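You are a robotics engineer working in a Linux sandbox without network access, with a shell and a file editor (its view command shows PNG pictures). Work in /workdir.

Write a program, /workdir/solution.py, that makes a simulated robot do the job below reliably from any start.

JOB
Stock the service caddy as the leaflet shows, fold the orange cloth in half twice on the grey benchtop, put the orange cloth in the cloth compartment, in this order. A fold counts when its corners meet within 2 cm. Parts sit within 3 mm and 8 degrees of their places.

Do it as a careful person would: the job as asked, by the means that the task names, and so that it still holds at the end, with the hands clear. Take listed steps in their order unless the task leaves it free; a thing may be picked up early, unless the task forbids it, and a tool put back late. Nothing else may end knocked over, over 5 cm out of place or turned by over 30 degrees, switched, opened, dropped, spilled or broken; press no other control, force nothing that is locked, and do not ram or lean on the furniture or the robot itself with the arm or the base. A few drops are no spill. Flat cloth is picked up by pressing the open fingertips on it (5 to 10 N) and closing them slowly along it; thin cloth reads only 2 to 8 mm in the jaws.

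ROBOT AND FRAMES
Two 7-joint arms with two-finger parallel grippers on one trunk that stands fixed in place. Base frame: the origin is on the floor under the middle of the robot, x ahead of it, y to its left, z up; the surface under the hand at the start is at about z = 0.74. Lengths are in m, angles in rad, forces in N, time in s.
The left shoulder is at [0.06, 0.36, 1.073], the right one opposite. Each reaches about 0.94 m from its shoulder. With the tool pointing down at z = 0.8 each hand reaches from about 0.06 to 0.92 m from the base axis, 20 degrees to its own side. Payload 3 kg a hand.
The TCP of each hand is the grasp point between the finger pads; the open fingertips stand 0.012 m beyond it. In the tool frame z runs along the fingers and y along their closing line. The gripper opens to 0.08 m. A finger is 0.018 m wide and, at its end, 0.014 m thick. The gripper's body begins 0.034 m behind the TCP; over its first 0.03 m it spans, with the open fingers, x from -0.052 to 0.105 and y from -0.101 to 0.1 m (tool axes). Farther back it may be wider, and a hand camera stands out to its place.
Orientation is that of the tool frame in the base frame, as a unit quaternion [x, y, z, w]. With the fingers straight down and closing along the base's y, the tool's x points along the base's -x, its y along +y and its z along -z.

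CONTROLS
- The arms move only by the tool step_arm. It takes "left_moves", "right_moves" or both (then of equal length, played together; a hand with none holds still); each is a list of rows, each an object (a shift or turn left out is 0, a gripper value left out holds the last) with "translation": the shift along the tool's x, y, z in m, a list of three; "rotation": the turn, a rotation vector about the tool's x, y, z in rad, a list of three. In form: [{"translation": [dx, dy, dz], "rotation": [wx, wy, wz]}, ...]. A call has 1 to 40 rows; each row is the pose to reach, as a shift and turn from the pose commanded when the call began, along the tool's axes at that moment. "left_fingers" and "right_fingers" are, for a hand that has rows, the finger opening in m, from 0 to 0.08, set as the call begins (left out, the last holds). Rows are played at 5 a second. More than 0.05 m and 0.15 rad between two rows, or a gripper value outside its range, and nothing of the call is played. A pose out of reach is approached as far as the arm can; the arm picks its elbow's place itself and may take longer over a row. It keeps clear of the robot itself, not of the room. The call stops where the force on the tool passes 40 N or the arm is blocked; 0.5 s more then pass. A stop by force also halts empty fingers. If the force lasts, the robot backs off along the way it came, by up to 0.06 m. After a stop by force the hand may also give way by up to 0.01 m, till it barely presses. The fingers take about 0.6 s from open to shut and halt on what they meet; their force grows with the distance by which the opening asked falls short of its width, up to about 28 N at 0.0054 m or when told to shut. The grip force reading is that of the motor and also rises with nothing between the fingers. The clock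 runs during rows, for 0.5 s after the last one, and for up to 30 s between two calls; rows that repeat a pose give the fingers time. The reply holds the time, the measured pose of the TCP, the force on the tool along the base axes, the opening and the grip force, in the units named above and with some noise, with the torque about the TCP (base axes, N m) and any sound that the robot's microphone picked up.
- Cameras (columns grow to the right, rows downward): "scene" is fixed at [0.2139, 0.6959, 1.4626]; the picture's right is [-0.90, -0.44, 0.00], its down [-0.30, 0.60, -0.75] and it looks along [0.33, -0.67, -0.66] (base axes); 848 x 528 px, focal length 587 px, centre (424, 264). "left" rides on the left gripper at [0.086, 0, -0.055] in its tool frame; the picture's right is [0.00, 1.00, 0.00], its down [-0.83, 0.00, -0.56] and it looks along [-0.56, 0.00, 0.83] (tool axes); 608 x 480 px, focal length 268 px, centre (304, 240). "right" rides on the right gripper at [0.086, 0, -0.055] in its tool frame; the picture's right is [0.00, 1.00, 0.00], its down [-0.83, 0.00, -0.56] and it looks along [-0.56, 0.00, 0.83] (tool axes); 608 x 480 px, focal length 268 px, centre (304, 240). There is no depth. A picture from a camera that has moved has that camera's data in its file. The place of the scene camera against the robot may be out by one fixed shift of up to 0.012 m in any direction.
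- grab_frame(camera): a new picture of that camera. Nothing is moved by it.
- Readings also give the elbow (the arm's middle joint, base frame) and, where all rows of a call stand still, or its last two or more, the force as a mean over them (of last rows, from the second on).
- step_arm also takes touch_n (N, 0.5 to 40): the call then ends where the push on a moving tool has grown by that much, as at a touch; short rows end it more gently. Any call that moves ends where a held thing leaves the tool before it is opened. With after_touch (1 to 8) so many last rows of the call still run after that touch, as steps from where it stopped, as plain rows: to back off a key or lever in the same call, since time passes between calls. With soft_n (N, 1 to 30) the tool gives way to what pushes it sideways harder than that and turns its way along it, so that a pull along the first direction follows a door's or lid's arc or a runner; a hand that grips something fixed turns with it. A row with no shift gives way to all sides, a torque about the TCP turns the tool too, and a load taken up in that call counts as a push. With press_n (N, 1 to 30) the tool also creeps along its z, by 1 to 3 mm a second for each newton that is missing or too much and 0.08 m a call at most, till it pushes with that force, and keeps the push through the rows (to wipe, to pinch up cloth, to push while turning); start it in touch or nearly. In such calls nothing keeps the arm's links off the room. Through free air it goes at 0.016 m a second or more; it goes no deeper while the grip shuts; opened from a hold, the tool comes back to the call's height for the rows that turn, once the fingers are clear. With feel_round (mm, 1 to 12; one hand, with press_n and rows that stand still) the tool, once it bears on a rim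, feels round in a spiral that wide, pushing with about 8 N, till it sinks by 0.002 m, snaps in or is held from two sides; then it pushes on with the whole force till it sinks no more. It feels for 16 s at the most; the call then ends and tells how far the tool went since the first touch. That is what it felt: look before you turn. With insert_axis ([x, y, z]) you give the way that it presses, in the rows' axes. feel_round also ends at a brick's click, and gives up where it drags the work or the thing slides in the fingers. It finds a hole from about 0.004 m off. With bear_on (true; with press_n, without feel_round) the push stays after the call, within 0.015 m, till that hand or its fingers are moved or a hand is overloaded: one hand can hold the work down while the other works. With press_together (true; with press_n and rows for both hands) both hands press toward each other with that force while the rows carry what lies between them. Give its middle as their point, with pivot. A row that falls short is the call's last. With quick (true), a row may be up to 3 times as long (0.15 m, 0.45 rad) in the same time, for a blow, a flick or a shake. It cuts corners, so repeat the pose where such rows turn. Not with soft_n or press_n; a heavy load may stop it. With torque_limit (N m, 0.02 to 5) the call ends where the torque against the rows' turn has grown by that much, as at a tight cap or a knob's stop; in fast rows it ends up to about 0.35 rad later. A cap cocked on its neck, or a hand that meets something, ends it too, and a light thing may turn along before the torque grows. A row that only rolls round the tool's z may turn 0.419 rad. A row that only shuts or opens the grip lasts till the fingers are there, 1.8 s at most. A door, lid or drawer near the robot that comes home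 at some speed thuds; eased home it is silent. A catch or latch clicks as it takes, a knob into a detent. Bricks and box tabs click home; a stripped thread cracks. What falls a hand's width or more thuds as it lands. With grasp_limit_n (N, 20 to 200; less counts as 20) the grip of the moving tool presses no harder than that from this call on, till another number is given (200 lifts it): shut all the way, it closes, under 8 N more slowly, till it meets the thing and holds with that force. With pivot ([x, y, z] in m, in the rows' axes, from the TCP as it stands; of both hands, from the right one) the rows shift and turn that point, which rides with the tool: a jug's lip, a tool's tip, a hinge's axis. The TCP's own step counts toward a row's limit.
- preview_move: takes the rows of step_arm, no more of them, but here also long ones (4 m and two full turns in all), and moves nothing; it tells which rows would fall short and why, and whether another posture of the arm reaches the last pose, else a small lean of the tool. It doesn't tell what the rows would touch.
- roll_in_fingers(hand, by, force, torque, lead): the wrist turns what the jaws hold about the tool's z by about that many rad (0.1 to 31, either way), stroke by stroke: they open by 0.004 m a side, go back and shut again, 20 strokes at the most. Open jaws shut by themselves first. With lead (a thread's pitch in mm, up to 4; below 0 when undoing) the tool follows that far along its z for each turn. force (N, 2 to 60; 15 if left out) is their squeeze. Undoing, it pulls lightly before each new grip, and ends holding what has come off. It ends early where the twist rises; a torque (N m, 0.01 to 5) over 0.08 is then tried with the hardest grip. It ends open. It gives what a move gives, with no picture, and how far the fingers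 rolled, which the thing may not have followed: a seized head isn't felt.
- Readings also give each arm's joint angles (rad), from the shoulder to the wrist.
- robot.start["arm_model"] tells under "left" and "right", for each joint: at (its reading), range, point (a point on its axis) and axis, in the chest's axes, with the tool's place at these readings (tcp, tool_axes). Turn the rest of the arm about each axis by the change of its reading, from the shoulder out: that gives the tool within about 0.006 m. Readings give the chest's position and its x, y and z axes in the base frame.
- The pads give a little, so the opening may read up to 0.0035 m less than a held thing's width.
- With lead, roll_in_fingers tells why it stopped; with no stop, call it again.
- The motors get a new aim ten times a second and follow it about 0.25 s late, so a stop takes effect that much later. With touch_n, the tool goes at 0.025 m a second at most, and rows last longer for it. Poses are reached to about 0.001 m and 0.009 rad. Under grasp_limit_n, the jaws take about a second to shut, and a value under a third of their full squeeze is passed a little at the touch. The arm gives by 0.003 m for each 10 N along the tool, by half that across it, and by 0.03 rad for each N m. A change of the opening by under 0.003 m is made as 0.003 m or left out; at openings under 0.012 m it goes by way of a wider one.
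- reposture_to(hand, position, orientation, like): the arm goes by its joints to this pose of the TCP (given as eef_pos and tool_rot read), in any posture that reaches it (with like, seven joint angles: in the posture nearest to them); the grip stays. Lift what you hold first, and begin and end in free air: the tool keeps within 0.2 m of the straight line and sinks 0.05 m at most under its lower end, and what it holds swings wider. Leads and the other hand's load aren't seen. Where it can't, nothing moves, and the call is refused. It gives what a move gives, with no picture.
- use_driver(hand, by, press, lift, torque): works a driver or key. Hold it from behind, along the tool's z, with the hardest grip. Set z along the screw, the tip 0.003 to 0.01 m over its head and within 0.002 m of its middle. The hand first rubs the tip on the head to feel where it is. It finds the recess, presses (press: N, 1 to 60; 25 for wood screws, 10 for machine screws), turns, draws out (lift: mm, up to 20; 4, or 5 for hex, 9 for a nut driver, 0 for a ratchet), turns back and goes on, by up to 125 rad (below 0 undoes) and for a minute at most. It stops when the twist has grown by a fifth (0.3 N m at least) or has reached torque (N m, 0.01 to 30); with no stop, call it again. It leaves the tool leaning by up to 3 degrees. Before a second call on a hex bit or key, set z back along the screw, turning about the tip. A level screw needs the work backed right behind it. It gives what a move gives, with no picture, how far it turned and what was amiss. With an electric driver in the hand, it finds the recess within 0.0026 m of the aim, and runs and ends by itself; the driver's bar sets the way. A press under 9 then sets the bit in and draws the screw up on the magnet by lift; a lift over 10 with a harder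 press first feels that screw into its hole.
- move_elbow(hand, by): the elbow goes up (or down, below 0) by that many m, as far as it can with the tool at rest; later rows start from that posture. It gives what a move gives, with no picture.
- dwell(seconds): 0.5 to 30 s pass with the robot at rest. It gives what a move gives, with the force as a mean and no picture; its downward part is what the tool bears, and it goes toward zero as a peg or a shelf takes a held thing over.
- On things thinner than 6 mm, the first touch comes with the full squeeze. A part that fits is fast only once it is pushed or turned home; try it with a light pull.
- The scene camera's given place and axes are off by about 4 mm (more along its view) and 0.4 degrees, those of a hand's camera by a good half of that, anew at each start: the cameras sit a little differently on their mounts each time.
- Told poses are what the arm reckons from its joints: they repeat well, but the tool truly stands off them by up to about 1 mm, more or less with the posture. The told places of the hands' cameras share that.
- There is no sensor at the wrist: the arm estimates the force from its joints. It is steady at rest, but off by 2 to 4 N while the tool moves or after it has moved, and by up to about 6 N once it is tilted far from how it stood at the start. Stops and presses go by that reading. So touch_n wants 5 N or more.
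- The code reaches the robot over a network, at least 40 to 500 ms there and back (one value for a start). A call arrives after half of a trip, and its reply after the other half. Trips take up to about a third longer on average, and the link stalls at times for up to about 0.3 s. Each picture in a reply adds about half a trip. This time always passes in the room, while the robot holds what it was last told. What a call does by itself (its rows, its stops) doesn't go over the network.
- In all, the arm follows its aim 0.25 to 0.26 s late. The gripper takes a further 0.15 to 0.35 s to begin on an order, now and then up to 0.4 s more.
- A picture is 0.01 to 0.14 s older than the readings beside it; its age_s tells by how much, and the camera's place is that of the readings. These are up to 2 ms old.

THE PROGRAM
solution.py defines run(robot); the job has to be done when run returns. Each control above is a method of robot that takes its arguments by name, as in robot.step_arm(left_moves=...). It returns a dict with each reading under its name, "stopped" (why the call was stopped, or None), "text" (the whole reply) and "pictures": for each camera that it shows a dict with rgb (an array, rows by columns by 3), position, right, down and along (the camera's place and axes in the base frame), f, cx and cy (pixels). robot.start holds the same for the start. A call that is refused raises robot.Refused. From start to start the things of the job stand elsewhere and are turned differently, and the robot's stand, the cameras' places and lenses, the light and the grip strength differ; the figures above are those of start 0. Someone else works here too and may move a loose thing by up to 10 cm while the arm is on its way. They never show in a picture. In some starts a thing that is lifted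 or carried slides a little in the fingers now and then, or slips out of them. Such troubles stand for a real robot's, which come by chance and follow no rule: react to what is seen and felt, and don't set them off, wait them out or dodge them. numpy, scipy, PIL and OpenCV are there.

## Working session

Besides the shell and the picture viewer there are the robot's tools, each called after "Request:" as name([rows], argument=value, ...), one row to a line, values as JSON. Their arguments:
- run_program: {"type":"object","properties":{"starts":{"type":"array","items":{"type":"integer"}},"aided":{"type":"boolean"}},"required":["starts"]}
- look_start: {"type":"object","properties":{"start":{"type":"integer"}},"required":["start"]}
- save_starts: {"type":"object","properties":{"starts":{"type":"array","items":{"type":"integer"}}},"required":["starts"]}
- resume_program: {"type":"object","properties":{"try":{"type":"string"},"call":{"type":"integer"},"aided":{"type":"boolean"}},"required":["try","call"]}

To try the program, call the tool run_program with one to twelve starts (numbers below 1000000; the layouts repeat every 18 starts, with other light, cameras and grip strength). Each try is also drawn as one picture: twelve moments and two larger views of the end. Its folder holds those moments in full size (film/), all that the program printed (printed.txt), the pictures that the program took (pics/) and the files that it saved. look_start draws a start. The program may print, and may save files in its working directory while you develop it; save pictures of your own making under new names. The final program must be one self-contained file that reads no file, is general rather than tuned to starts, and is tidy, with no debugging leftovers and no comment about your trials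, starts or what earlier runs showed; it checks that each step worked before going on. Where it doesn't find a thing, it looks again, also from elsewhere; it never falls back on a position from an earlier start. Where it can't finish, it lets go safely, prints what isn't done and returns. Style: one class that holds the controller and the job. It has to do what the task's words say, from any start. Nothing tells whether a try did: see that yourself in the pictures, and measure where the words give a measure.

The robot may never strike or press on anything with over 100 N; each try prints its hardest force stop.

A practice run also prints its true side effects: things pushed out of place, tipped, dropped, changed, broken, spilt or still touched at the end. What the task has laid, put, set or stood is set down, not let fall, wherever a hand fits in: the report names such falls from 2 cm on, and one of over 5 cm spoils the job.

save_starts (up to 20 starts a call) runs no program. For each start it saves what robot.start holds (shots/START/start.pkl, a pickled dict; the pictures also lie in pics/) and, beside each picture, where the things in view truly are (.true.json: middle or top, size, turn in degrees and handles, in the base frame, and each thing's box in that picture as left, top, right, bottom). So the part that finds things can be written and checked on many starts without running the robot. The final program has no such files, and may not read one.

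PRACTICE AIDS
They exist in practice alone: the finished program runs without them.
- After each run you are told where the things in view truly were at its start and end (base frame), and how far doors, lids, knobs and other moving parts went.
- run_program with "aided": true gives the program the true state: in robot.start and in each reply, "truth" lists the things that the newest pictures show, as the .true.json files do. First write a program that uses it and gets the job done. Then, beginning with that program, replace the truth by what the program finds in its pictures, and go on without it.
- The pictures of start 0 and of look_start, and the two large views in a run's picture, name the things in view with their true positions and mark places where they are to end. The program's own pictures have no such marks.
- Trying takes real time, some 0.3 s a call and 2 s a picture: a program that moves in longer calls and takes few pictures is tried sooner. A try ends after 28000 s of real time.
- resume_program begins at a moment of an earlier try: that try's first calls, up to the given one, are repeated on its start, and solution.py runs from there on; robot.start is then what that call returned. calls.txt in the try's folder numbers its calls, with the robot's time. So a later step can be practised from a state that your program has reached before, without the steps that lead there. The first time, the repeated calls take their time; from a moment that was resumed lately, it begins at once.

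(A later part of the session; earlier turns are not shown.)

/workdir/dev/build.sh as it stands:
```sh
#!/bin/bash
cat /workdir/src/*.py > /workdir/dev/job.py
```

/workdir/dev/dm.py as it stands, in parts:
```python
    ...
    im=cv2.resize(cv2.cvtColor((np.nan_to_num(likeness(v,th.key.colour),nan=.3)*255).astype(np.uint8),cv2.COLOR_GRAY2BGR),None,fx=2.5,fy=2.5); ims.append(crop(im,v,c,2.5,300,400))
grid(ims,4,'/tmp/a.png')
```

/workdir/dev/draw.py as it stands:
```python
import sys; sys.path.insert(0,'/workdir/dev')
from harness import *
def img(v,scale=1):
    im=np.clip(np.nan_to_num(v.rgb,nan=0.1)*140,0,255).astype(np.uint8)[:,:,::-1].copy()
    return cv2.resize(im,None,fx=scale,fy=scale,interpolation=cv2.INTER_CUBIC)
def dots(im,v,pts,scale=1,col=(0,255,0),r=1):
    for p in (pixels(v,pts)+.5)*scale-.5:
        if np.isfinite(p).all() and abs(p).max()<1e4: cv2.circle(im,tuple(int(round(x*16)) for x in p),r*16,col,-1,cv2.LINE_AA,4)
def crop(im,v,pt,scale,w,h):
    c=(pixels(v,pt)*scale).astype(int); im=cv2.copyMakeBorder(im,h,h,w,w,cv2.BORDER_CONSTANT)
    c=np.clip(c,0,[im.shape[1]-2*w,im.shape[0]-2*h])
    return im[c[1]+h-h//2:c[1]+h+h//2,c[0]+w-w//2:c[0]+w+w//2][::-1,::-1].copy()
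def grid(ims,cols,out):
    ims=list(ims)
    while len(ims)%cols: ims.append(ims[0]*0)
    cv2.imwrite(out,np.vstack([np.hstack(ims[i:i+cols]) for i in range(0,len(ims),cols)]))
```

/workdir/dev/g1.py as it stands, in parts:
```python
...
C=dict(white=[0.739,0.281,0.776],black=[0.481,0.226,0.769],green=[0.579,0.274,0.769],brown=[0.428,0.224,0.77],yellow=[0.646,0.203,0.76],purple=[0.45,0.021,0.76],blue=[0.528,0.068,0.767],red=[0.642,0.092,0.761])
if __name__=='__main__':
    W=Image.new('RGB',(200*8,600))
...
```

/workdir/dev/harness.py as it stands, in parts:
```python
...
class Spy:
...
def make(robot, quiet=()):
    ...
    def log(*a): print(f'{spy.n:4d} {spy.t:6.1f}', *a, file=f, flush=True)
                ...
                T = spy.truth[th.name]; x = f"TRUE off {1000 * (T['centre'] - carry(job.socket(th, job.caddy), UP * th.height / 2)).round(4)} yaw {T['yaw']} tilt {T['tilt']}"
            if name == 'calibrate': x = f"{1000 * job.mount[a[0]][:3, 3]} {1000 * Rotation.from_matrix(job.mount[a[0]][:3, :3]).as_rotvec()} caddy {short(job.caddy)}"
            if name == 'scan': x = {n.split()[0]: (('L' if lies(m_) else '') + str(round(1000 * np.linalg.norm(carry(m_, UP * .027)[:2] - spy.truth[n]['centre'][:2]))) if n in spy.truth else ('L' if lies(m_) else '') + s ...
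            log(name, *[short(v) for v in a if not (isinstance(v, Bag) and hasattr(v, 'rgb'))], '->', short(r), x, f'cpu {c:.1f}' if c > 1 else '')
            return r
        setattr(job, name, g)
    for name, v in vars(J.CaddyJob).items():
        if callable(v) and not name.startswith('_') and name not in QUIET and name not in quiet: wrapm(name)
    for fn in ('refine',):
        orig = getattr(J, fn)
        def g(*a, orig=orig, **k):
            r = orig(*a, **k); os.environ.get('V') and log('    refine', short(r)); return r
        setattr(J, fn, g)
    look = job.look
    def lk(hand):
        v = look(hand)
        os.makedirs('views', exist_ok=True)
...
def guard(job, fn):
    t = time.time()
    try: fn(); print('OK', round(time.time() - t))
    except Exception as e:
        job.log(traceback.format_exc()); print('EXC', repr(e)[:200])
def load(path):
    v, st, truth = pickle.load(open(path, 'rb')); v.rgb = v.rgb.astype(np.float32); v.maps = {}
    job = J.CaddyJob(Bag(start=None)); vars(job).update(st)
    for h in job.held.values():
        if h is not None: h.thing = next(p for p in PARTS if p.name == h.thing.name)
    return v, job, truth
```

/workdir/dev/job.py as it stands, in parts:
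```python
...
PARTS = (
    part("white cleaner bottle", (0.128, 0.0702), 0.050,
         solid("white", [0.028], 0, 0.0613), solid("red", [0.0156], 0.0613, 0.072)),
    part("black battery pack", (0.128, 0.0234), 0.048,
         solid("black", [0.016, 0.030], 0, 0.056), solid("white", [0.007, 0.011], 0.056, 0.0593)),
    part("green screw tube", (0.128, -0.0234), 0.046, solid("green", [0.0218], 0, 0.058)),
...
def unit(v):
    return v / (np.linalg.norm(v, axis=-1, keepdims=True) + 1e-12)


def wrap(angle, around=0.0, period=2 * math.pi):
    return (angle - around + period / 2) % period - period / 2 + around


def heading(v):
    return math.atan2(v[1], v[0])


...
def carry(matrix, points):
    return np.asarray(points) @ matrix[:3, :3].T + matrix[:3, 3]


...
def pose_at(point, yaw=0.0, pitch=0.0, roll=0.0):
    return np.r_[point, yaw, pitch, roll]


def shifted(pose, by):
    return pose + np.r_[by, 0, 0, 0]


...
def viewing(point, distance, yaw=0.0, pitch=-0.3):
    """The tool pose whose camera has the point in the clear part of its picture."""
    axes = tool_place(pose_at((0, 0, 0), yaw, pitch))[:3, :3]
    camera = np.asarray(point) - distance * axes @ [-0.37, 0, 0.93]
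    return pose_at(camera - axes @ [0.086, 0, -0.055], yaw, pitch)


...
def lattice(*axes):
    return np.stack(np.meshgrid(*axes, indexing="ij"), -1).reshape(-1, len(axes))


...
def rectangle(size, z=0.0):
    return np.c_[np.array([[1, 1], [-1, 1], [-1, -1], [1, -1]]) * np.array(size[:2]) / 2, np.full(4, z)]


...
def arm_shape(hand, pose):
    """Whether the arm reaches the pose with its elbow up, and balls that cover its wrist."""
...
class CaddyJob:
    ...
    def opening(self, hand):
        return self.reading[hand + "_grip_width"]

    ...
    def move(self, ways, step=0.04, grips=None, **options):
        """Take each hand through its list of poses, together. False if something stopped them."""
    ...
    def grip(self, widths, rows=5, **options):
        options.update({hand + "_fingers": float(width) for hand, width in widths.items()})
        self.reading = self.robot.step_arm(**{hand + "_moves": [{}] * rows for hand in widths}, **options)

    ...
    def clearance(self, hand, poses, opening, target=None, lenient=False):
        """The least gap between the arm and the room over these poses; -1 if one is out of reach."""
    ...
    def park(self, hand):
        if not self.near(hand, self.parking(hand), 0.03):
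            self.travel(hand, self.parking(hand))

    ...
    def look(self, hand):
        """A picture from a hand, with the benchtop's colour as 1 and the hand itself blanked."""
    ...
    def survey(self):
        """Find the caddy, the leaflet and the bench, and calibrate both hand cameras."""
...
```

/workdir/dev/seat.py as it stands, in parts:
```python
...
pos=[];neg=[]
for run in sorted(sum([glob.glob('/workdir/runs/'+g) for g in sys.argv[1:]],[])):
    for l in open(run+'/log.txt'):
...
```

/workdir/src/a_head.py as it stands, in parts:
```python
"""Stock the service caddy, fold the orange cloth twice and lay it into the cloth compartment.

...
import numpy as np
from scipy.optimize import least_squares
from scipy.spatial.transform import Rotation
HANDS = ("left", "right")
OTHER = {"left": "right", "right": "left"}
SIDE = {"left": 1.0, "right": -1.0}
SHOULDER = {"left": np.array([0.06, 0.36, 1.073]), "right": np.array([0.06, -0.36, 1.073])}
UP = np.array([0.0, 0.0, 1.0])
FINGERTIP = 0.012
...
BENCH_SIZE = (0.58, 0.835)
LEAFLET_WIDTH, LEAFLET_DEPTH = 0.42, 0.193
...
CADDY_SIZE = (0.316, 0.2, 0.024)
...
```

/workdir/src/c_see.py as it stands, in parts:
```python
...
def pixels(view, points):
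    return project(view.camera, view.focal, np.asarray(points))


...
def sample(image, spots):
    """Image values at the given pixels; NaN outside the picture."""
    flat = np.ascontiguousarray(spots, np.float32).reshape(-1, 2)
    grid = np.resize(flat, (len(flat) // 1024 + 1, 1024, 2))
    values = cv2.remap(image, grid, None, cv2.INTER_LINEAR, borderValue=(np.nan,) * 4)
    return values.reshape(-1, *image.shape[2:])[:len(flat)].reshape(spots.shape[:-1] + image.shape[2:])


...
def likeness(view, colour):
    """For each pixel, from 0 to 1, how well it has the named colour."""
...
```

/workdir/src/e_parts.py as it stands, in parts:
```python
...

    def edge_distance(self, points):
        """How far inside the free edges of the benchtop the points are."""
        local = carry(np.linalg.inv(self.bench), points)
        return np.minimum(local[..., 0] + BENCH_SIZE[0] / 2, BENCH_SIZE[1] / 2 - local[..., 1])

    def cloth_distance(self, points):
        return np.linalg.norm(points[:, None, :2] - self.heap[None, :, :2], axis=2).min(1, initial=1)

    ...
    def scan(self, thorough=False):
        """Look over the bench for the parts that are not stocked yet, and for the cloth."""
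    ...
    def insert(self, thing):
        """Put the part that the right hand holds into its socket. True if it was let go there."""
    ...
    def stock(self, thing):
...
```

```bash
cd /workdir; cat >> src/c_see.py <<'E'


# ---------------------------------------------------------------- the cloth's outline

def traced(mask, origin, pitch):
    """The outline of the largest patch in a map, counter-clockwise, with a point every 2 mm."""
    rings = cv2.findContours(mask.astype(np.uint8), cv2.RETR_EXTERNAL, cv2.CHAIN_APPROX_NONE)[0]
    ring = max(rings, key=cv2.contourArea, default=np.zeros((0, 1, 2)))[:, 0, ::-1] * pitch + origin
    if len(ring) < 40:
        return None
    ring = gaussian_filter1d(ring[::1 if signed_area(ring) > 0 else -1], 1.5, axis=0, mode="wrap")
    length = np.r_[0, np.cumsum(np.linalg.norm(ring - np.roll(ring, -1, 0), axis=1))]
    marks = np.arange(0, length[-1], 0.002)
    return np.stack([np.interp(marks, length[:-1], values, period=length[-1]) for values in ring.T], 1)


def cross(a, b):
    return a[..., 0] * b[..., 1] - a[..., 1] * b[..., 0]


def signed_area(ring):
    return cross(ring, np.roll(ring, -1, 0)).sum() / 2


def stretch_of(ring, first, last):
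    return ring[np.arange(first, last + 1) % len(ring)]


def line_through(points):
    """The middle and direction of the line that fits the points, and their largest distance from it."""
    middle = points.mean(0)
    direction = np.linalg.svd(points - middle, full_matrices=False)[2][0]
    direction *= np.sign(direction @ (points[-1] - points[0]) + 1e-9)
    return middle, direction, np.abs(cross(points - middle, direction)).max()


def corners_of(ring):
    """The outline's convex corners: index, tip, inner angle, the ways of both edges and the way inward."""
    ahead, behind = [unit(np.roll(ring, -k, 0) - ring) for k in (12, -12)]
    angles = np.arctan2(cross(ahead, behind), (ahead * behind).sum(1)) % (2 * math.pi)
    found = []
    for i in np.flatnonzero((angles < 2.4) & (angles == minimum_filter1d(angles, 21, mode="wrap"))):
        _, ahead, _ = line_through(stretch_of(ring, i + 4, i + 22))
        _, behind, _ = line_through(stretch_of(ring, i - 22, i - 4)[::-1])
        found.append(Bag(index=i, tip=ring[i], ahead=ahead, behind=behind, inward=unit(ahead + behind),
                         angle=math.atan2(cross(ahead, behind), ahead @ behind) % (2 * math.pi)))
    return found
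E
sed -i 's/^from scipy.optimize import least_squares/from scipy.ndimage import gaussian_filter1d, minimum_filter1d\nfrom scipy.optimize import least_squares/' src/a_head.py
sed -i 's/^COMPARTMENT_MIDDLE.*/&\nCLOTH_SIDE = 0.28/' src/a_head.py
cat > src/f_cloth.py <<'E'

    # ------------------------------------------------------------ handling the cloth

    def free_top(self):
        """The corners (near right, far left) of the benchtop between its edges, the leaflet and the caddy."""
        foot = carry(self.leaflet, lattice([0], [-LEAFLET_WIDTH / 2, LEAFLET_WIDTH / 2], [0]))[:, 0].min()
        right = carry(self.caddy, rectangle(CADDY_SIZE))[:, 1].max()
        near, left, _ = carry(self.bench, [-BENCH_SIZE[0] / 2, BENCH_SIZE[1] / 2, 0])
        return np.array([near, right]), np.array([min(foot, near + 0.42), left])

    def over(self, spot, height=0.0):
        """The TCP's place when the fingertips are this high over a spot of the bench."""
        return np.r_[spot[:2], self.table + FINGERTIP + height]

    def see_cloth(self, middle=None):
        """The outline of the cloth as both hands see it from above; None if they do not."""
        low, high = self.free_top()
        middle = (low + high) / 2 if middle is None else middle
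        goals = {hand: viewing(np.r_[middle + [0, SIDE[hand] * 0.16], self.table], 0.36, 0, -0.25) for hand in HANDS}
        self.move({hand: [np.r_[self.pose(hand)[:2], goals[hand][2], self.pose(hand)[3:]], goals[hand]] for hand in HANDS})
        views = [self.look(hand) for hand in HANDS]
        axes = [np.arange(a, b, 0.001) for a, b in zip(low - [0.06, 0.24], high + [0.16, 0.05])]
        spots = lattice(*axes, [self.table + 0.002])
        shown = np.fmin(*[sample(likeness(view, "orange"), pixels(view, spots)) for view in views])
        self.views = views
        return traced(shown.reshape(len(axes[0]), -1) > 0.5, spots[0, :2], 0.001)

    def pinch_pose(self, hand, spot, yaw):
        """A pose for a pinch at the spot whose closing line is as nearly across this heading as the room allows."""
        natural = 0.6 * heading(spot - SHOULDER[hand][:2])
        options = [pose_at(self.over(spot), wrap(yaw + turn, natural, math.pi), pitch)
                   for turn in np.arange(-5, 6) * 0.3 for pitch in (0, 0.15, 0.3)]
        options.sort(key=lambda pose: abs(wrap(pose[3] - yaw, 0, math.pi)) + 3 * pose[4])
        return next((pose for pose in options if self.clearance(hand, [pose, shifted(pose, UP * 0.1)], 0.04) > 0.008), None)

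    def pinch(self, poses, opening=0.04):
        """Pinch the cloth up with these hands. True if each has it."""
        self.move({hand: [np.r_[pose[:2], max(self.pose(hand)[2] - 0.1, pose[2] + 0.07), pose[3:]], shifted(pose, UP * 0.03)]
                   for hand, pose in poses.items()}, grips={hand: opening for hand in poses})
        for hand, pose in poses.items():
            self.move({hand: [shifted(pose, UP * 0.003)]}, step=0.006, touch_n=8)
            self.grip({hand: opening}, 4, press_n=7)
            self.grip({hand: 0}, 7, press_n=7)
        return all(self.opening(hand) > 0.0007 for hand in poses)

    def release(self, hands):
        self.grip({hand: 0.03 for hand in hands}, 4)
        self.move({hand: [shifted(self.pose(hand), UP * 0.06)] for hand in hands}, step=0.02)

    def reaching(self, hand, point, yaw):
        """The most upright pose in which the hand gets to the point."""
        poses = [pose_at(point, yaw, pitch) for pitch in np.arange(0, 1.01, 0.1)]
        return next((pose for pose in poses if arm_shape(hand, shifted(pose, UP * 0.02))[0]), poses[-1])

    def lay(self, spots, yaws, way, length, drag):
        """Lift the held cloth till it hangs free, and lay it down along a way, its end landing at the spots."""
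        course = [(-0.035, length + 0.015), (-0.035, length + 0.015), (0.02, length - 0.03), (length + drag - 0.03, 0.025), (length + drag, 0.012)]
        lifted = {}
        for hand, spot in spots.items():
            top = self.reaching(hand, self.over(spot + course[0][0] * way, course[0][1]), yaws[hand])
            lifted[hand] = [shifted(self.pose(hand), UP * 0.02), np.r_[self.pose(hand)[:2], top[2], self.pose(hand)[3:]], top, top, top]
        self.move(lifted)
        self.move({hand: [self.reaching(hand, self.over(spot + along * way, height), yaws[hand]) for along, height in course]
                   for hand, spot in spots.items()}, step=0.025)
        self.release(list(spots))

    def draw_out(self, spot, inward):
        """Hang the cloth from a point of its rim and lay it down along the bench."""
        low, high = self.free_top()
        hand = "left" if spot[1] > (low[1] + high[1]) / 2 else "right"
        pose = self.pinch_pose(hand, spot + 0.012 * inward, heading(inward))
        self.park(OTHER[hand])
        if pose is None or not self.pinch({hand: pose}):
            return False
        way = np.array([0, SIDE[hand]])
        self.lay({hand: (low + high) / 2 - 0.21 * way}, {hand: -SIDE[hand] * 1.2}, way, 0.4, 0.03)
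        return True

    def spread(self, holds, length, y=None):
        """Hang the cloth from two points of its rim and lay it down towards the robot."""
        low, high = self.free_top()
        holds = sorted(holds, key=lambda hold: -hold[0][1])
        poses = {hand: self.pinch_pose(hand, spot + 0.012 * inward, heading(inward)) for hand, (spot, inward) in zip(HANDS, holds)}
        if any(pose is None for pose in poses.values()) or not self.pinch(poses):
            return False
        width = np.linalg.norm((poses["left"] - poses["right"])[:2])
        middle = np.array([min(high[0] - 0.03, low[0] + length + 0.09), (low[1] + high[1]) / 2])
        self.lay({hand: middle + [0, SIDE[hand] * width / 2] for hand in HANDS}, {hand: -SIDE[hand] * 0.6 for hand in HANDS},
                 np.array([-1, 0]), length, 0.02)
        return True
E
sh dev/build.sh
cat > dev/cl.py <<'E'
"""cloth dev helpers"""
import sys,glob,os,re; sys.path.insert(0,'/workdir/dev')
from draw import *
def restore(robot, run, quiet=()):
    s=re.findall(r'start(\d+)',os.getcwd())[0]
    job=make(robot,quiet=tuple(quiet)+('free_top','over','reaching','edge_distance','cloth_distance'))
    _,old,_=load(sorted(glob.glob(f'/workdir/runs/{run}_start{s}/views/*.pkl'))[-1])
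    for k in 'mount grey table bench caddy leaflet places stocked'.split(): setattr(job,k,getattr(old,k))
    watch(job); return job
def ortho(job,views,T=None,ring=None,label=''):
    low,high=job.free_top(); pit=.0016
    xs=np.arange(low[0]+.44,low[0]-.06,-pit); ys=np.arange(high[1]+.03,low[1]-.05,-pit)[:420]
    sp=lattice(xs,ys,[job.table+.002]).reshape(len(xs),len(ys),3)
    a=np.array([sample(v.rgb,pixels(v,sp)) for v in views])
    k=0 if T is None or T['centre'][1]>(low[1]+high[1])/2 or len(a)==1 else 1
    im=np.where(np.isnan(a[k]),a[(k+1)%len(a)],a[k]); im=np.clip(np.nan_to_num(im)*150,0,255).astype(np.uint8)[:,:,::-1].copy()
    px=lambda p:(int(round((ys[0]-p[1])/pit)),int(round((xs[0]-p[0])/pit)))
    if ring is not None:
        for p in ring[::3]: cv2.circle(im,px(p),0,(255,0,0),-1)
        for c in corners_of(ring): cv2.putText(im,'%d'%np.degrees(c.angle),px(c.tip-.012*c.inward+[0,.012]),0,.35,(0,0,160),1)
    if T:
        for i,p in enumerate(T['own_corners']): cv2.circle(im,px(p),3,[(0,255,0),(255,255,0),(255,0,255),(255,255,255)][i],-1 if p[2]<.7425 else 1)
        label+=' open %.2f'%T['lies_open']
    cv2.putText(im,label,(3,12),0,.4,(0,255,255),1)
    return cv2.resize(im,(400,300),interpolation=cv2.INTER_AREA)
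def watch(job):
    see=job.see_cloth; os.makedirs('cloth',exist_ok=True)
    def g(*a,**k):
        ring=see(*a,**k); T=job.spy.truth.get('orange cloth'); job.T=T
        cv2.imwrite(f'cloth/{job.spy.n:04d}.png',ortho(job,job.views,T,ring,os.path.basename(os.getcwd())+f' {job.spy.n}'))
        pickle.dump((ring,T),open(f'cloth/{job.spy.n:04d}.pkl','wb'))
        if T: job.log('TRUE',T['own_corners'],T['lies_open'],T['top_z'])
        return ring
    job.see_cloth=g
if __name__=='__main__':
    rows=[[cv2.imread(p) for p in sorted(glob.glob(r+'/cloth/*.png'))] for g in sys.argv[3:] for r in sorted(glob.glob('/workdir/runs/'+g))]
    n=int(sys.argv[1]); sc=float(sys.argv[2]); out=[]
    for r in rows:
        out+=r+[np.zeros((300,400,3),np.uint8)]*(-len(r)%n)
    grid([cv2.resize(i,None,fx=sc,fy=sc,interpolation=cv2.INTER_AREA) for i in out],n,'/tmp/a.png')
E
sed -i 's/^for fn in/for fn in/; s/st = {k: x for k, x in vars(job).items() if not callable(x) and k not in (.robot., .spy.)}/st = {k: x for k, x in vars(job).items() if not callable(x) and k not in ("robot", "spy", "views")}/' dev/harness.py
cat > solution.py <<'E'
import sys
sys.path.insert(0, '/workdir/dev')
from cl import *
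def run(robot):
    job = restore(robot,'010')
    def go():
        ring=job.see_cloth()
        for k in range(3):
            cs=corners_of(ring); mid=ring.mean(0)
            if k==0: c=max(cs,key=lambda c:np.linalg.norm(c.tip-mid)-.05*abs(c.angle-1.5))
            else: c=max(cs,key=lambda c:np.linalg.norm(c.tip-last))
            job.draw_out(c.tip,c.inward)
            last=min([job.pose(h) for h in HANDS],key=lambda p:p[2])[:2]
            ring=job.see_cloth()
    guard(job, go)
E
```

```text
(no output)
```

Request:
resume_program(try="010_start12", call=143, aided=true)

```text
start 12: the program ran to its end; ended at 381 s after 39 calls; force stops 1, the hardest at 40 N; side effects: none; picture: runs/011_start12/film.png
truly, at the start (base frame, m): white cleaner bottle middle [0.38, 0.059, 0.776], turned 60.0 degrees; black battery pack middle [0.579, 0.038, 0.769], turned 19.0 degrees; green screw tube middle [0.327, 0.048, 0.769], turned 25.0 degrees; brown oil bottle middle [0.337, -0.136, 0.77], turned -127.0 degrees; yellow grease pot middle [0.705, 0.097, 0.76], turned -39.0 degrees; purple fuse box middle [0.455, 0.07, 0.76], turned 64.0 degrees; blue servo tester middle [0.364, -0.023, 0.767], turned -97.0 degrees; red horn box middle [0.589, 0.171, 0.761], turned -106.0 degrees; orange cloth middle [0.467, -0.157, 0.76], its own corners [[0.568, -0.165, 0.742], [0.515, -0.214, 0.741], [0.387, -0.186, 0.741], [0.484, -0.073, 0.741]], 24% lying open; grey benchtop top [0.543, -0.225, 0.74], turned -90.0 degrees; cloth compartment top [0.396, -0.503, 0.744], turned -90.0 degrees; service caddy middle [0.455, -0.503, 0.752], turned -90.0 degrees; service caddy leaflet middle [0.736, -0.19, 0.873], turned -91.0 degrees
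truly, at the end (base frame, m): white cleaner bottle middle [0.583, -0.43, 0.78], turned 119.0 degrees; black battery pack middle [0.583, -0.478, 0.773], turned 90.0 degrees; green screw tube middle [0.584, -0.524, 0.773], turned 81.0 degrees; brown oil bottle middle [0.583, -0.572, 0.774], turned -61.0 degrees; yellow grease pot middle [0.521, -0.43, 0.764], turned -83.0 degrees; purple fuse box middle [0.521, -0.477, 0.764], turned 90.0 degrees; blue servo tester middle [0.521, -0.524, 0.771], turned -89.0 degrees; red horn box middle [0.521, -0.572, 0.765], turned -90.0 degrees; orange cloth middle [0.44, -0.196, 0.748], its own corners [[0.456, -0.029, 0.741], [0.446, -0.119, 0.743], [0.459, -0.332, 0.764], [0.394, -0.144, 0.741]], 37% lying open; grey benchtop top [0.543, -0.225, 0.74], turned -90.0 degrees; cloth compartment top [0.396, -0.502, 0.744], turned -90.0 degrees; service caddy leaflet middle [0.736, -0.19, 0.873], turned -91.0 degrees; service caddy middle [0.455, -0.501, 0.752], turned -90.0 degrees
OK 190
```

Request:
resume_program(try="010_start2", call=165, aided=true)

```text
start 2: the program ran to its end; ended at 431 s after 39 calls; force stops 2, the hardest at 40 N; side effects: none; picture: runs/012_start2/film.png
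truly, at the start (base frame, m): white cleaner bottle middle [0.696, 0.245, 0.776], turned 138.0 degrees; black battery pack middle [0.511, 0.242, 0.769], turned 169.0 degrees; green screw tube middle [0.355, 0.042, 0.769], turned -119.0 degrees; brown oil bottle middle [0.385, 0.148, 0.77], turned 63.0 degrees; yellow grease pot middle [0.623, 0.245, 0.76], turned 83.0 degrees; purple fuse box middle [0.318, 0.204, 0.76], turned 102.0 degrees; blue servo tester middle [0.418, 0.062, 0.767], turned 125.0 degrees; red horn box middle [0.446, 0.188, 0.761], turned 44.0 degrees; orange cloth middle [0.41, -0.131, 0.758], its own corners [[0.507, -0.075, 0.741], [0.454, -0.155, 0.741], [0.361, -0.137, 0.765], [0.436, -0.07, 0.761]], 23% lying open; grey benchtop top [0.543, -0.125, 0.74], turned -90.0 degrees; cloth compartment top [0.396, -0.403, 0.744], turned -90.0 degrees; service caddy middle [0.455, -0.403, 0.752], turned -90.0 degrees; service caddy leaflet middle [0.652, -0.067, 0.873], turned -91.0 degrees
truly, at the end (base frame, m): white cleaner bottle middle [0.583, -0.331, 0.78], turned -147.0 degrees; black battery pack middle [0.583, -0.379, 0.773], turned -90.0 degrees; green screw tube middle [0.583, -0.426, 0.773], turned -61.0 degrees; brown oil bottle middle [0.583, -0.473, 0.774], turned 123.0 degrees; yellow grease pot middle [0.521, -0.331, 0.764], turned 9.0 degrees; purple fuse box middle [0.521, -0.378, 0.764], turned 90.0 degrees; blue servo tester middle [0.521, -0.425, 0.771], turned 90.0 degrees; red horn box middle [0.52, -0.472, 0.765], turned 90.0 degrees; orange cloth middle [0.418, -0.03, 0.749], its own corners [[0.364, 0.086, 0.763], [0.485, 0.0, 0.74], [0.408, -0.241, 0.757], [0.418, -0.042, 0.749]], 35% lying open; grey benchtop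 top [0.543, -0.125, 0.74], turned -90.0 degrees; cloth compartment top [0.395, -0.402, 0.744], turned -90.0 degrees; service caddy leaflet middle [0.652, -0.067, 0.873], turned -91.0 degrees; service caddy middle [0.455, -0.402, 0.752], turned -90.0 degrees
OK 170
```

```bash
cd /workdir; python dev/cl.py 4 1 '011*' '012*'; cut -c1-210 runs/011_start12/log.txt | head -60
```

```text
   1  270.2   . 19r l[0.4678, 0.0559, 1.024] w0.0472 F[1.8, -2.2, 2.2] r[0.4662, -0.2659, 1.024] w0.0324 F[-1.6, -0.2, -1.3]   
   3  270.2 see_cloth -> arr(293, 2)  
   3  270.2 TRUE [[0.568, -0.165, 0.742], [0.515, -0.214, 0.741], [0.387, -0.186, 0.741], [0.484, -0.073, 0.741]] 0.24 0.803
   3  270.2 pinch_pose right [0.4039, -0.2267] 0.9543 -> [0.4039, -0.2267, 0.7527, 0.9543, 0.0, 0.0]  
   4  274.9   . 13r l[0.3786, 0.4693, 1.0015] w0.0472 F[1.3, -0.6, 2.6]   
   5  278.0   . 12r r[0.4023, -0.225, 0.7836] w0.0404 F[-0.8, -0.5, 0.1] {'right_fingers': 0.04}  
   6  279.8   . 5r r[0.4044, -0.2276, 0.7546] w0.0404 F[-0.6, 0.5, -0.3] {'touch_n': 8}  
   7  281.2   . 4r r[0.4044, -0.2272, 0.7537] w0.0404 F[-1.2, 0.7, 3.1] {'press_n': 7, 'right_fingers': 0.04}  
   8  288.1   . 7r r[0.4043, -0.2269, 0.7539] w0.002 F[-2.1, -1.2, 12.1] {'press_n': 7, 'right_fingers': 0.0}  
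   8  288.1 pinch {right:[0.4039, -0.2267, 0.7527, 0.9543, 0.0, 0.0]} -> True  
   9  293.4   . 23r r[0.4466, 0.1412, 1.1638] w0.0016 F[-0.5, 0.4, -2.2]   
  10  299.7   . 28r r[0.4452, -0.3241, 0.7645] w0.0016 F[0.5, 1.3, 0.1]   
  11  301.6   . 4r r[0.4451, -0.324, 0.7646] w0.0296 F[0.4, 0.9, -0.1] {'right_fingers': 0.03}  
  12  303.1   . 4r r[0.445, -0.3251, 0.8239] w0.0296 F[-0.7, -0.2, -1.2]   
  12  303.1 release (right) -> None  
  12  303.1 lay {right:[0.4436, 0.1055]} {right:1.2000} [0.0, -1.0] 0.4000 0.0300 -> None  
  12  303.1 draw_out [0.3969, -0.2365] [0.5782, 0.8159] -> True  
  13  307.7   . 16r l[0.4672, 0.0575, 1.0239] w0.0472 F[0.7, -0.8, 0.9] r[0.467, -0.2638, 1.0241] w0.0296 F[-1.4, -1.0, -1.1]   
  15  307.7 see_cloth -> arr(420, 2)  
  15  307.7 TRUE [[0.489, 0.025, 0.741], [0.418, -0.19, 0.741], [0.425, -0.294, 0.741], [0.462, -0.059, 0.742]] 0.46 0.766
  15  307.7 pinch_pose left [0.4861, 0.0097] -1.7493 -> [0.4861, 0.0097, 0.7527, -1.7493, 0.0, 0.0]  
  16  311.6   . 12r r[0.3793, -0.6439, 1.0013] w0.0296 F[-0.2, -0.8, -1.4]   
  17  316.6   . 18r l[0.485, 0.0078, 0.7829] w0.04 F[4.4, 0.1, 0.3] {'left_fingers': 0.04}  
  18  319.2   . 5r l[0.4867, 0.0097, 0.7555] w0.04 F[0.7, -0.7, 3.0] {'touch_n': 8}  
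  19  320.6   . 4r l[0.4868, 0.0107, 0.7533] w0.04 F[1.4, 1.6, 7.0] {'press_n': 7, 'left_fingers': 0.04}  
  20  327.5   . 7r l[0.4872, 0.0105, 0.7532] w0.0024 F[0.9, -1.7, 7.2] {'press_n': 7, 'left_fingers': 0.0}  
  20  327.5 pinch {left:[0.4861, 0.0097, 0.7527, -1.7493, 0.0, 0.0]} -> True  
  21  332.8   . 23r l[0.4436, -0.35, 1.1637] w0.0024 F[2.8, -0.6, 1.4]   
  22  339.1   . 28r l[0.4416, 0.1137, 0.7642] w0.0024 F[3.9, -1.9, 1.0]   
  23  341.0   . 4r l[0.4419, 0.1141, 0.7642] w0.0304 F[3.8, -2.2, -0.1] {'left_fingers': 0.03}  
  24  342.4   . 4r l[0.4416, 0.1141, 0.8241] w0.0304 F[0.1, -0.9, 2.0]   
  24  342.4 release (left) -> None  
  24  342.4 lay {left:[0.4436, -0.3145]} {left:-1.2000} [0.0, 1.0] 0.4000 0.0300 -> None  
  24  342.4 draw_out [0.4882, 0.0216] [-0.1776, -0.9841] -> True  
  25  346.2   . 15r l[0.4681, 0.0546, 1.0226] w0.0304 F[0.1, 0.5, 1.0] r[0.4664, -0.2641, 1.0226] w0.0296 F[-1.6, -0.7, -1.2]   
  27  346.2 see_cloth -> arr(449, 2)  
  27  346.2 TRUE [[0.432, 0.129, 0.748], [0.439, -0.112, 0.741], [0.485, -0.264, 0.741], [0.436, -0.047, 0.741]] 0.49 0.763
  27  346.2 pinch_pose right [0.4878, -0.2537] 1.8748 -> [0.4878, -0.2537, 0.7527, -1.2668, 0.0, 0.0]  
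  28  350.1   . 13r l[0.3802, 0.4701, 1.0013] w0.0304 F[0.8, 0.3, -0.3]   
  29  353.6   . 14r r[0.4865, -0.2548, 0.7822] w0.0396 F[-0.4, -0.7, 0.5] {'right_fingers': 0.04}  
  30  355.4   . 5r r[0.4878, -0.2535, 0.7556] w0.0396 F[-0.1, -0.2, 0.2] {'touch_n': 8}  
  31  356.6   . 4r r[0.4882, -0.2524, 0.7524] w0.0396 F[-0.3, 0.9, -0.8] {'press_n': 7, 'right_fingers': 0.04} STOP passed its limit at 40 N (the readings are f 
  32  359.3   . 7r r[0.488, -0.2523, 0.7523] w0.002 F[-2.0, 0.9, 5.7] {'press_n': 7, 'right_fingers': 0.0}  
  32  359.3 pinch {right:[0.4878, -0.2537, 0.7527, -1.2668, 0.0, 0.0]} -> True  
  33  366.5   . 32r r[0.444, 0.1399, 1.1652] w0.002 F[0.2, 0.0, -0.7]   
  34  372.8   . 28r r[0.4444, -0.3262, 0.7668] w0.002 F[-0.2, 0.7, 0.0]   
  35  374.6   . 4r r[0.4442, -0.3262, 0.7667] w0.03 F[-0.3, 0.3, -0.3] {'right_fingers': 0.03}  
  36  376.1   . 3r r[0.4441, -0.3259, 0.8268] w0.03 F[-1.0, 0.2, -0.5]   
  36  376.1 release (right) -> None  
  36  376.1 lay {right:[0.4436, 0.1055]} {right:1.2000} [0.0, -1.0] 0.4000 0.0300 -> None  
  36  376.1 draw_out [0.4914, -0.2651] [-0.2993, 0.9542] -> True  
  37  380.8   . 16r l[0.4665, 0.0549, 1.0237] w0.0304 F[1.5, 0.9, 1.5] r[0.4671, -0.2643, 1.0229] w0.03 F[-1.0, -0.9, -1.4]   
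  39  380.8 see_cloth -> arr(398, 2)  
  39  380.8 TRUE [[0.456, -0.029, 0.741], [0.446, -0.119, 0.743], [0.459, -0.332, 0.764], [0.394, -0.144, 0.741]] 0.37 0.778
```

View /tmp/a.png

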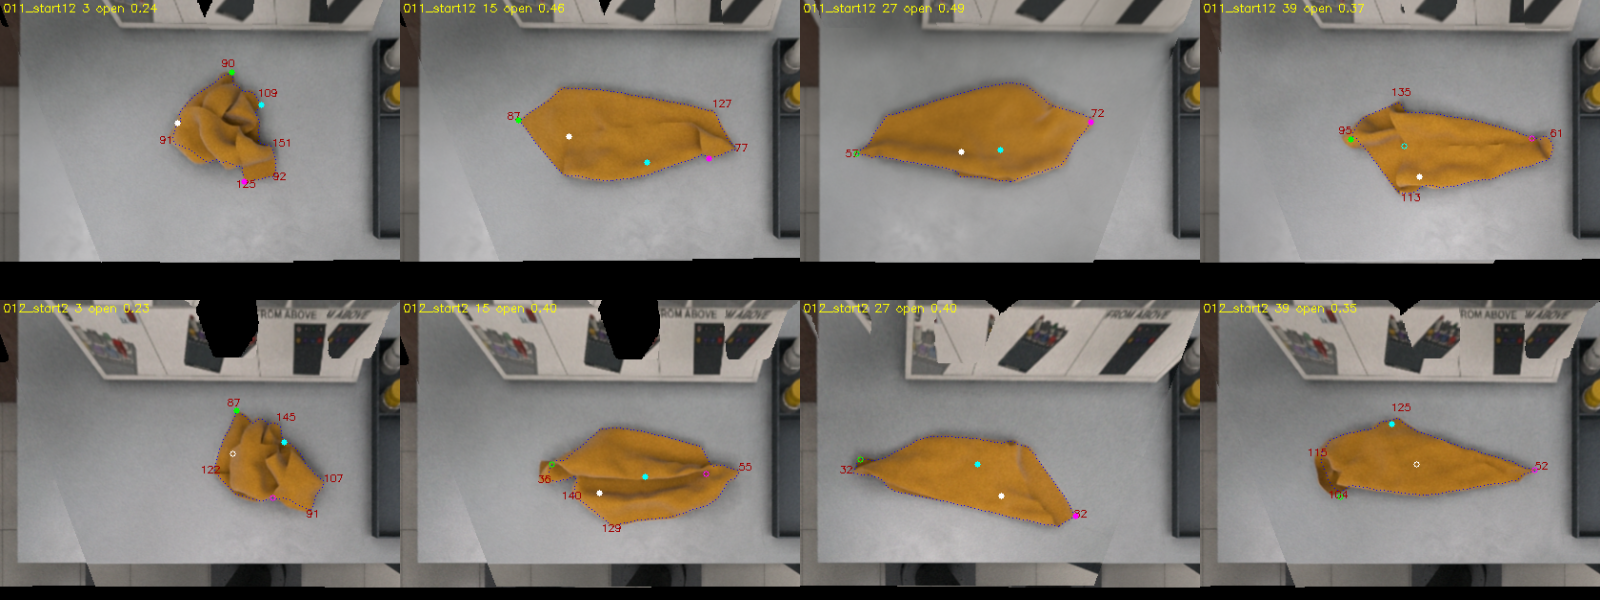

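```bash
cd /workdir; cat >> src/c_see.py <<'E'


def bulge(ring, a, b):
    """How far the outline between two corners strays from the straight line."""
    points = stretch_of(ring, a.index, a.index + (b.index - a.index) % len(ring))
    return np.abs(cross(points - a.tip, unit(b.tip - a.tip))).max()


def hem_of(ring):
    """The two corners that look most like the ends of one whole edge of the cloth; None if none do."""
    def misfit(pair):
        a, b = pair
        return (abs(np.linalg.norm(a.tip - b.tip) - CLOTH_SIDE) / 0.03 + bulge(ring, a, b) / 0.04
                + (abs(a.angle - math.pi / 2) + abs(b.angle - math.pi / 2)) / 1.0 + 0.3 * abs(unit(a.tip - b.tip)[0]))

    best = min(itertools.permutations(corners_of(ring), 2), key=misfit, default=None)
    return best if best and misfit(best) < 2.6 else None


def oblong_of(ring, short, long, tolerance):
    """The outline's four corners, counter-clockwise, if it is an oblong of about this size; else None."""
    box = cv2.boxPoints(cv2.minAreaRect(ring.astype(np.float32)))
    box = box[::1 if signed_area(box) > 0 else -1]
    tips = ring[(ring @ unit(unit(box - np.roll(box, 1, 0)) + unit(box - np.roll(box, -1, 0))).T).argmax(0)]
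    sides = np.sort(np.linalg.norm(tips - np.roll(tips, 1, 0), axis=1))
    diagonals = np.linalg.norm(tips[:2] - tips[2:], axis=1)
    misses = np.r_[sides - [short, short, long, long], diagonals - math.hypot(short, long)]
    return tips if np.abs(misses).max() < tolerance and signed_area(ring) > 0.93 * signed_area(tips) else None


def ends_of(ring):
    """The indices of the outline's two points farthest apart, that at the broader end first."""
    gaps = np.linalg.norm(ring[:, None] - ring, axis=2)
    ends = np.unravel_index(gaps.argmax(), gaps.shape)
    return sorted(ends, key=lambda i: -signed_area(stretch_of(ring, i - 50, i + 50)))


def rim_hold(ring, index):
    """A point of the outline and the way inward from it."""
    points = stretch_of(ring, index - 12, index + 12)
    chord = points[-1] - points[0]
    return points[12], unit(np.array([-chord[1], chord[0]]))
E
python - <<'E'
p='/workdir/src/f_cloth.py'; s=open(p).read()
s=s[:s.index("    def pinch(self")]+'''    def pinch(self, poses, opening=0.04):
        """Pinch the cloth up with these hands. True if each has it."""
        self.move({hand: [np.r_[pose[:2], max(self.pose(hand)[2] - 0.1, pose[2] + 0.07), pose[3:]], shifted(pose, UP * 0.025)]
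                   for hand, pose in poses.items()}, grips={hand: opening for hand in poses})
        for hand, pose in poses.items():
            if self.move({hand: [shifted(pose, UP * 0.005)]}, step=0.005, touch_n=8):
                self.move({hand: [shifted(pose, UP * -0.001)]}, step=0.0012, touch_n=6)
            self.grip({hand: 0}, 7, press_n=7)
        return all(self.opening(hand) > 0.0007 for hand in poses)

    def release(self, hands):
        self.grip({hand: 0.03 for hand in hands}, 4)
        self.move({hand: [shifted(self.pose(hand), UP * 0.06)] for hand in hands}, step=0.02)

    def reaching(self, hand, point, yaw):
        """The most upright pose in which the hand gets to the point."""
        poses = [pose_at(point, yaw, pitch) for pitch in np.arange(0, 1.01, 0.1)]
        return next((pose for pose in poses if arm_shape(hand, shifted(pose, UP * 0.02))[0]), poses[-1])

    def lay(self, spots, yaws, way, length, drag):
        """Lift the held cloth till it hangs free over the spots, and lay it down along a way."""
        lifted = {}
        for hand, spot in spots.items():
            start, top = self.pose(hand), self.reaching(hand, self.over(spot, length + 0.005), yaws[hand])
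            lifted[hand] = [shifted(start, UP * 0.02), np.r_[0.7 * start[:2] + 0.3 * top[:2], 0.3 * start[2] + 0.7 * top[2],
                                                             (start[3:] + top[3:]) / 2]] + [top] * 8
        self.move(lifted, step=0.03)
        course = [(0.3 * drag, length - 0.025), (0.8 * drag + 0.04, length - 0.075), (length + drag - 0.04, 0.03), (length + drag - 0.015, 0.008)]
        self.move({hand: [self.reaching(hand, self.over(spot + along * way, height), yaws[hand]) for along, height in course]
                   for hand, spot in spots.items()}, step=0.02)
        self.release(list(spots))

    def draw_out(self, spot, inward):
        """Hang the cloth from a point of its rim and lay it down along the bench."""
        low, high = self.free_top()
        hand = "left" if spot[1] > (low[1] + high[1]) / 2 else "right"
        pose = self.pinch_pose(hand, spot + 0.012 * inward, heading(inward))
        self.park(OTHER[hand])
        if pose is None or not self.pinch({hand: pose}):
            return False
        way = np.array([0, SIDE[hand]])
        self.lay({hand: (low + high) / 2 - 0.25 * way}, {hand: -SIDE[hand] * 1.2}, way, 0.4, 0.1)
        return True

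    def take_both(self, holds):
        """Pinch the cloth at two points of its rim. Returns the hands' poses, or None."""
        holds = sorted(holds, key=lambda hold: -hold[0][1])
        poses = {hand: self.pinch_pose(hand, spot + 0.012 * inward, heading(inward)) for hand, (spot, inward) in zip(HANDS, holds)}
        return poses if all(pose is not None for pose in poses.values()) and self.pinch(poses) else None

    def spread(self, holds, length):
        """Hang the cloth from two points of its rim and lay it down flat."""
        low, high = self.free_top()
        poses = self.take_both(holds)
        if poses is None:
            return False
        width = np.linalg.norm((poses["left"] - poses["right"])[:2])
        if self.outward:
            end = min(high[0] - 0.07, low[0] + length + 0.02)
            middle, way, drag = np.array([low[0] - 0.02, (low[1] + high[1]) / 2]), np.array([1, 0]), end - length - low[0] + 0.035
        else:
            middle, way = np.array([high[0], (low[1] + high[1]) / 2]), np.array([-1, 0])
            drag = high[0] - low[0] - length
        self.lay({hand: middle + [0, SIDE[hand] * width / 2] for hand in HANDS}, {hand: -SIDE[hand] * 0.3 for hand in HANDS},
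                 way, length, drag)
        return True

    def flatten(self):
        """Spread the cloth out flat. Returns its corners."""
        for _ in range(9):
            ring = self.see_cloth()
            square = oblong_of(ring, CLOTH_SIDE, CLOTH_SIDE, 0.016)
            if square is not None:
                return square
            hem, (broad, slim) = hem_of(ring), ends_of(ring)
            length = np.linalg.norm(ring[broad] - ring[slim])
            if hem and signed_area(ring) > 0.5 * CLOTH_SIDE**2:
                self.spread([(corner.tip, corner.inward) for corner in hem], CLOTH_SIDE)
            elif length > 0.35:
                axis = unit(ring[broad] - ring[slim])
                shoulder = max((broad - 45, broad + 45), key=lambda i: abs(cross(ring[i % len(ring)] - ring[broad], axis)))
                self.spread([rim_hold(ring, shoulder), rim_hold(ring, slim)], 0.24)
            else:
                self.draw_out(*rim_hold(ring, broad))
        raise RuntimeError("the cloth could not be spread out")

    def turn_over(self, goals, rise):
        """Carry the held cloth in an arc to these poses and let it go there."""
        share = (1 - np.cos(np.linspace(0, math.pi, 21)[1:])) / 2
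        arcs = {hand: [shifted(self.pose(hand) + t * (goal - self.pose(hand)), UP * 2 * rise * math.sqrt(t * (1 - t))) for t in share]
                for hand, goal in goals.items()}
        self.move(arcs, step=0.025)
        self.release(list(goals))

    def first_fold(self, corners):
        """Lay the near edge on the far one."""
        corners = np.roll(corners, -np.argmin((corners + np.roll(corners, -1, 0))[:, 0]), 0)
        inward = unit(corners.mean(0) - corners)
        poses = self.take_both([(corners[i], inward[i]) for i in (0, 1)])
        if poses is None:
            return False
        goals = {hand: pose_at(self.over(corners[i] + 0.012 * inward[i], 0.008), 0, 0) for hand, i in zip(HANDS, (3, 2))}
        self.turn_over(goals, 0.115)
        return True

    def second_fold(self, corners):
        """Lay the left end on the right one."""
        corners = np.roll(corners, -np.argmax((corners + np.roll(corners, -1, 0))[:, 1]), 0)
        spots = [corners[far] + 0.03 * unit(corners[near] - corners[far]) + 0.018 * unit(corners[3 - far] - corners[far])
                 for far, near in ((0, 1), (3, 2))]
        hand = "left" if corners.mean(0)[1] > -0.06 else "right"
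        self.park(OTHER[hand])
        pose = self.pinch_pose(hand, spots[0], heading(corners[0] - corners[1]))
        if pose is None or not self.pinch({hand: pose}):
            return False
        self.turn_over({hand: pose_at(self.over(spots[1], 0.014), *pose[3:])}, 0.11)
        return True
'''
open(p,'w').write(s)
E
sh dev/build.sh
cat > solution.py <<'E'
import sys
sys.path.insert(0, '/workdir/dev')
from cl import *
def run(robot):
    job = make(robot,quiet=('free_top','over','reaching','edge_distance','cloth_distance')); watch(job)
    s=int(re.findall(r'start(\d+)',os.getcwd())[0]); job.outward=s in (9,13,14,15)
    def go():
        job.survey(); job.scan()
        for th in PARTS:
            try: job.stock(th)
            except RuntimeError as e: print(e)
        job.log('STOCKED')
        job.first_fold(job.flatten())
        ring=job.see_cloth(); c=oblong_of(ring,.14,.28,.05)
        job.second_fold(c); job.see_cloth()
    guard(job, go)
E
```

```text
(no output)
```

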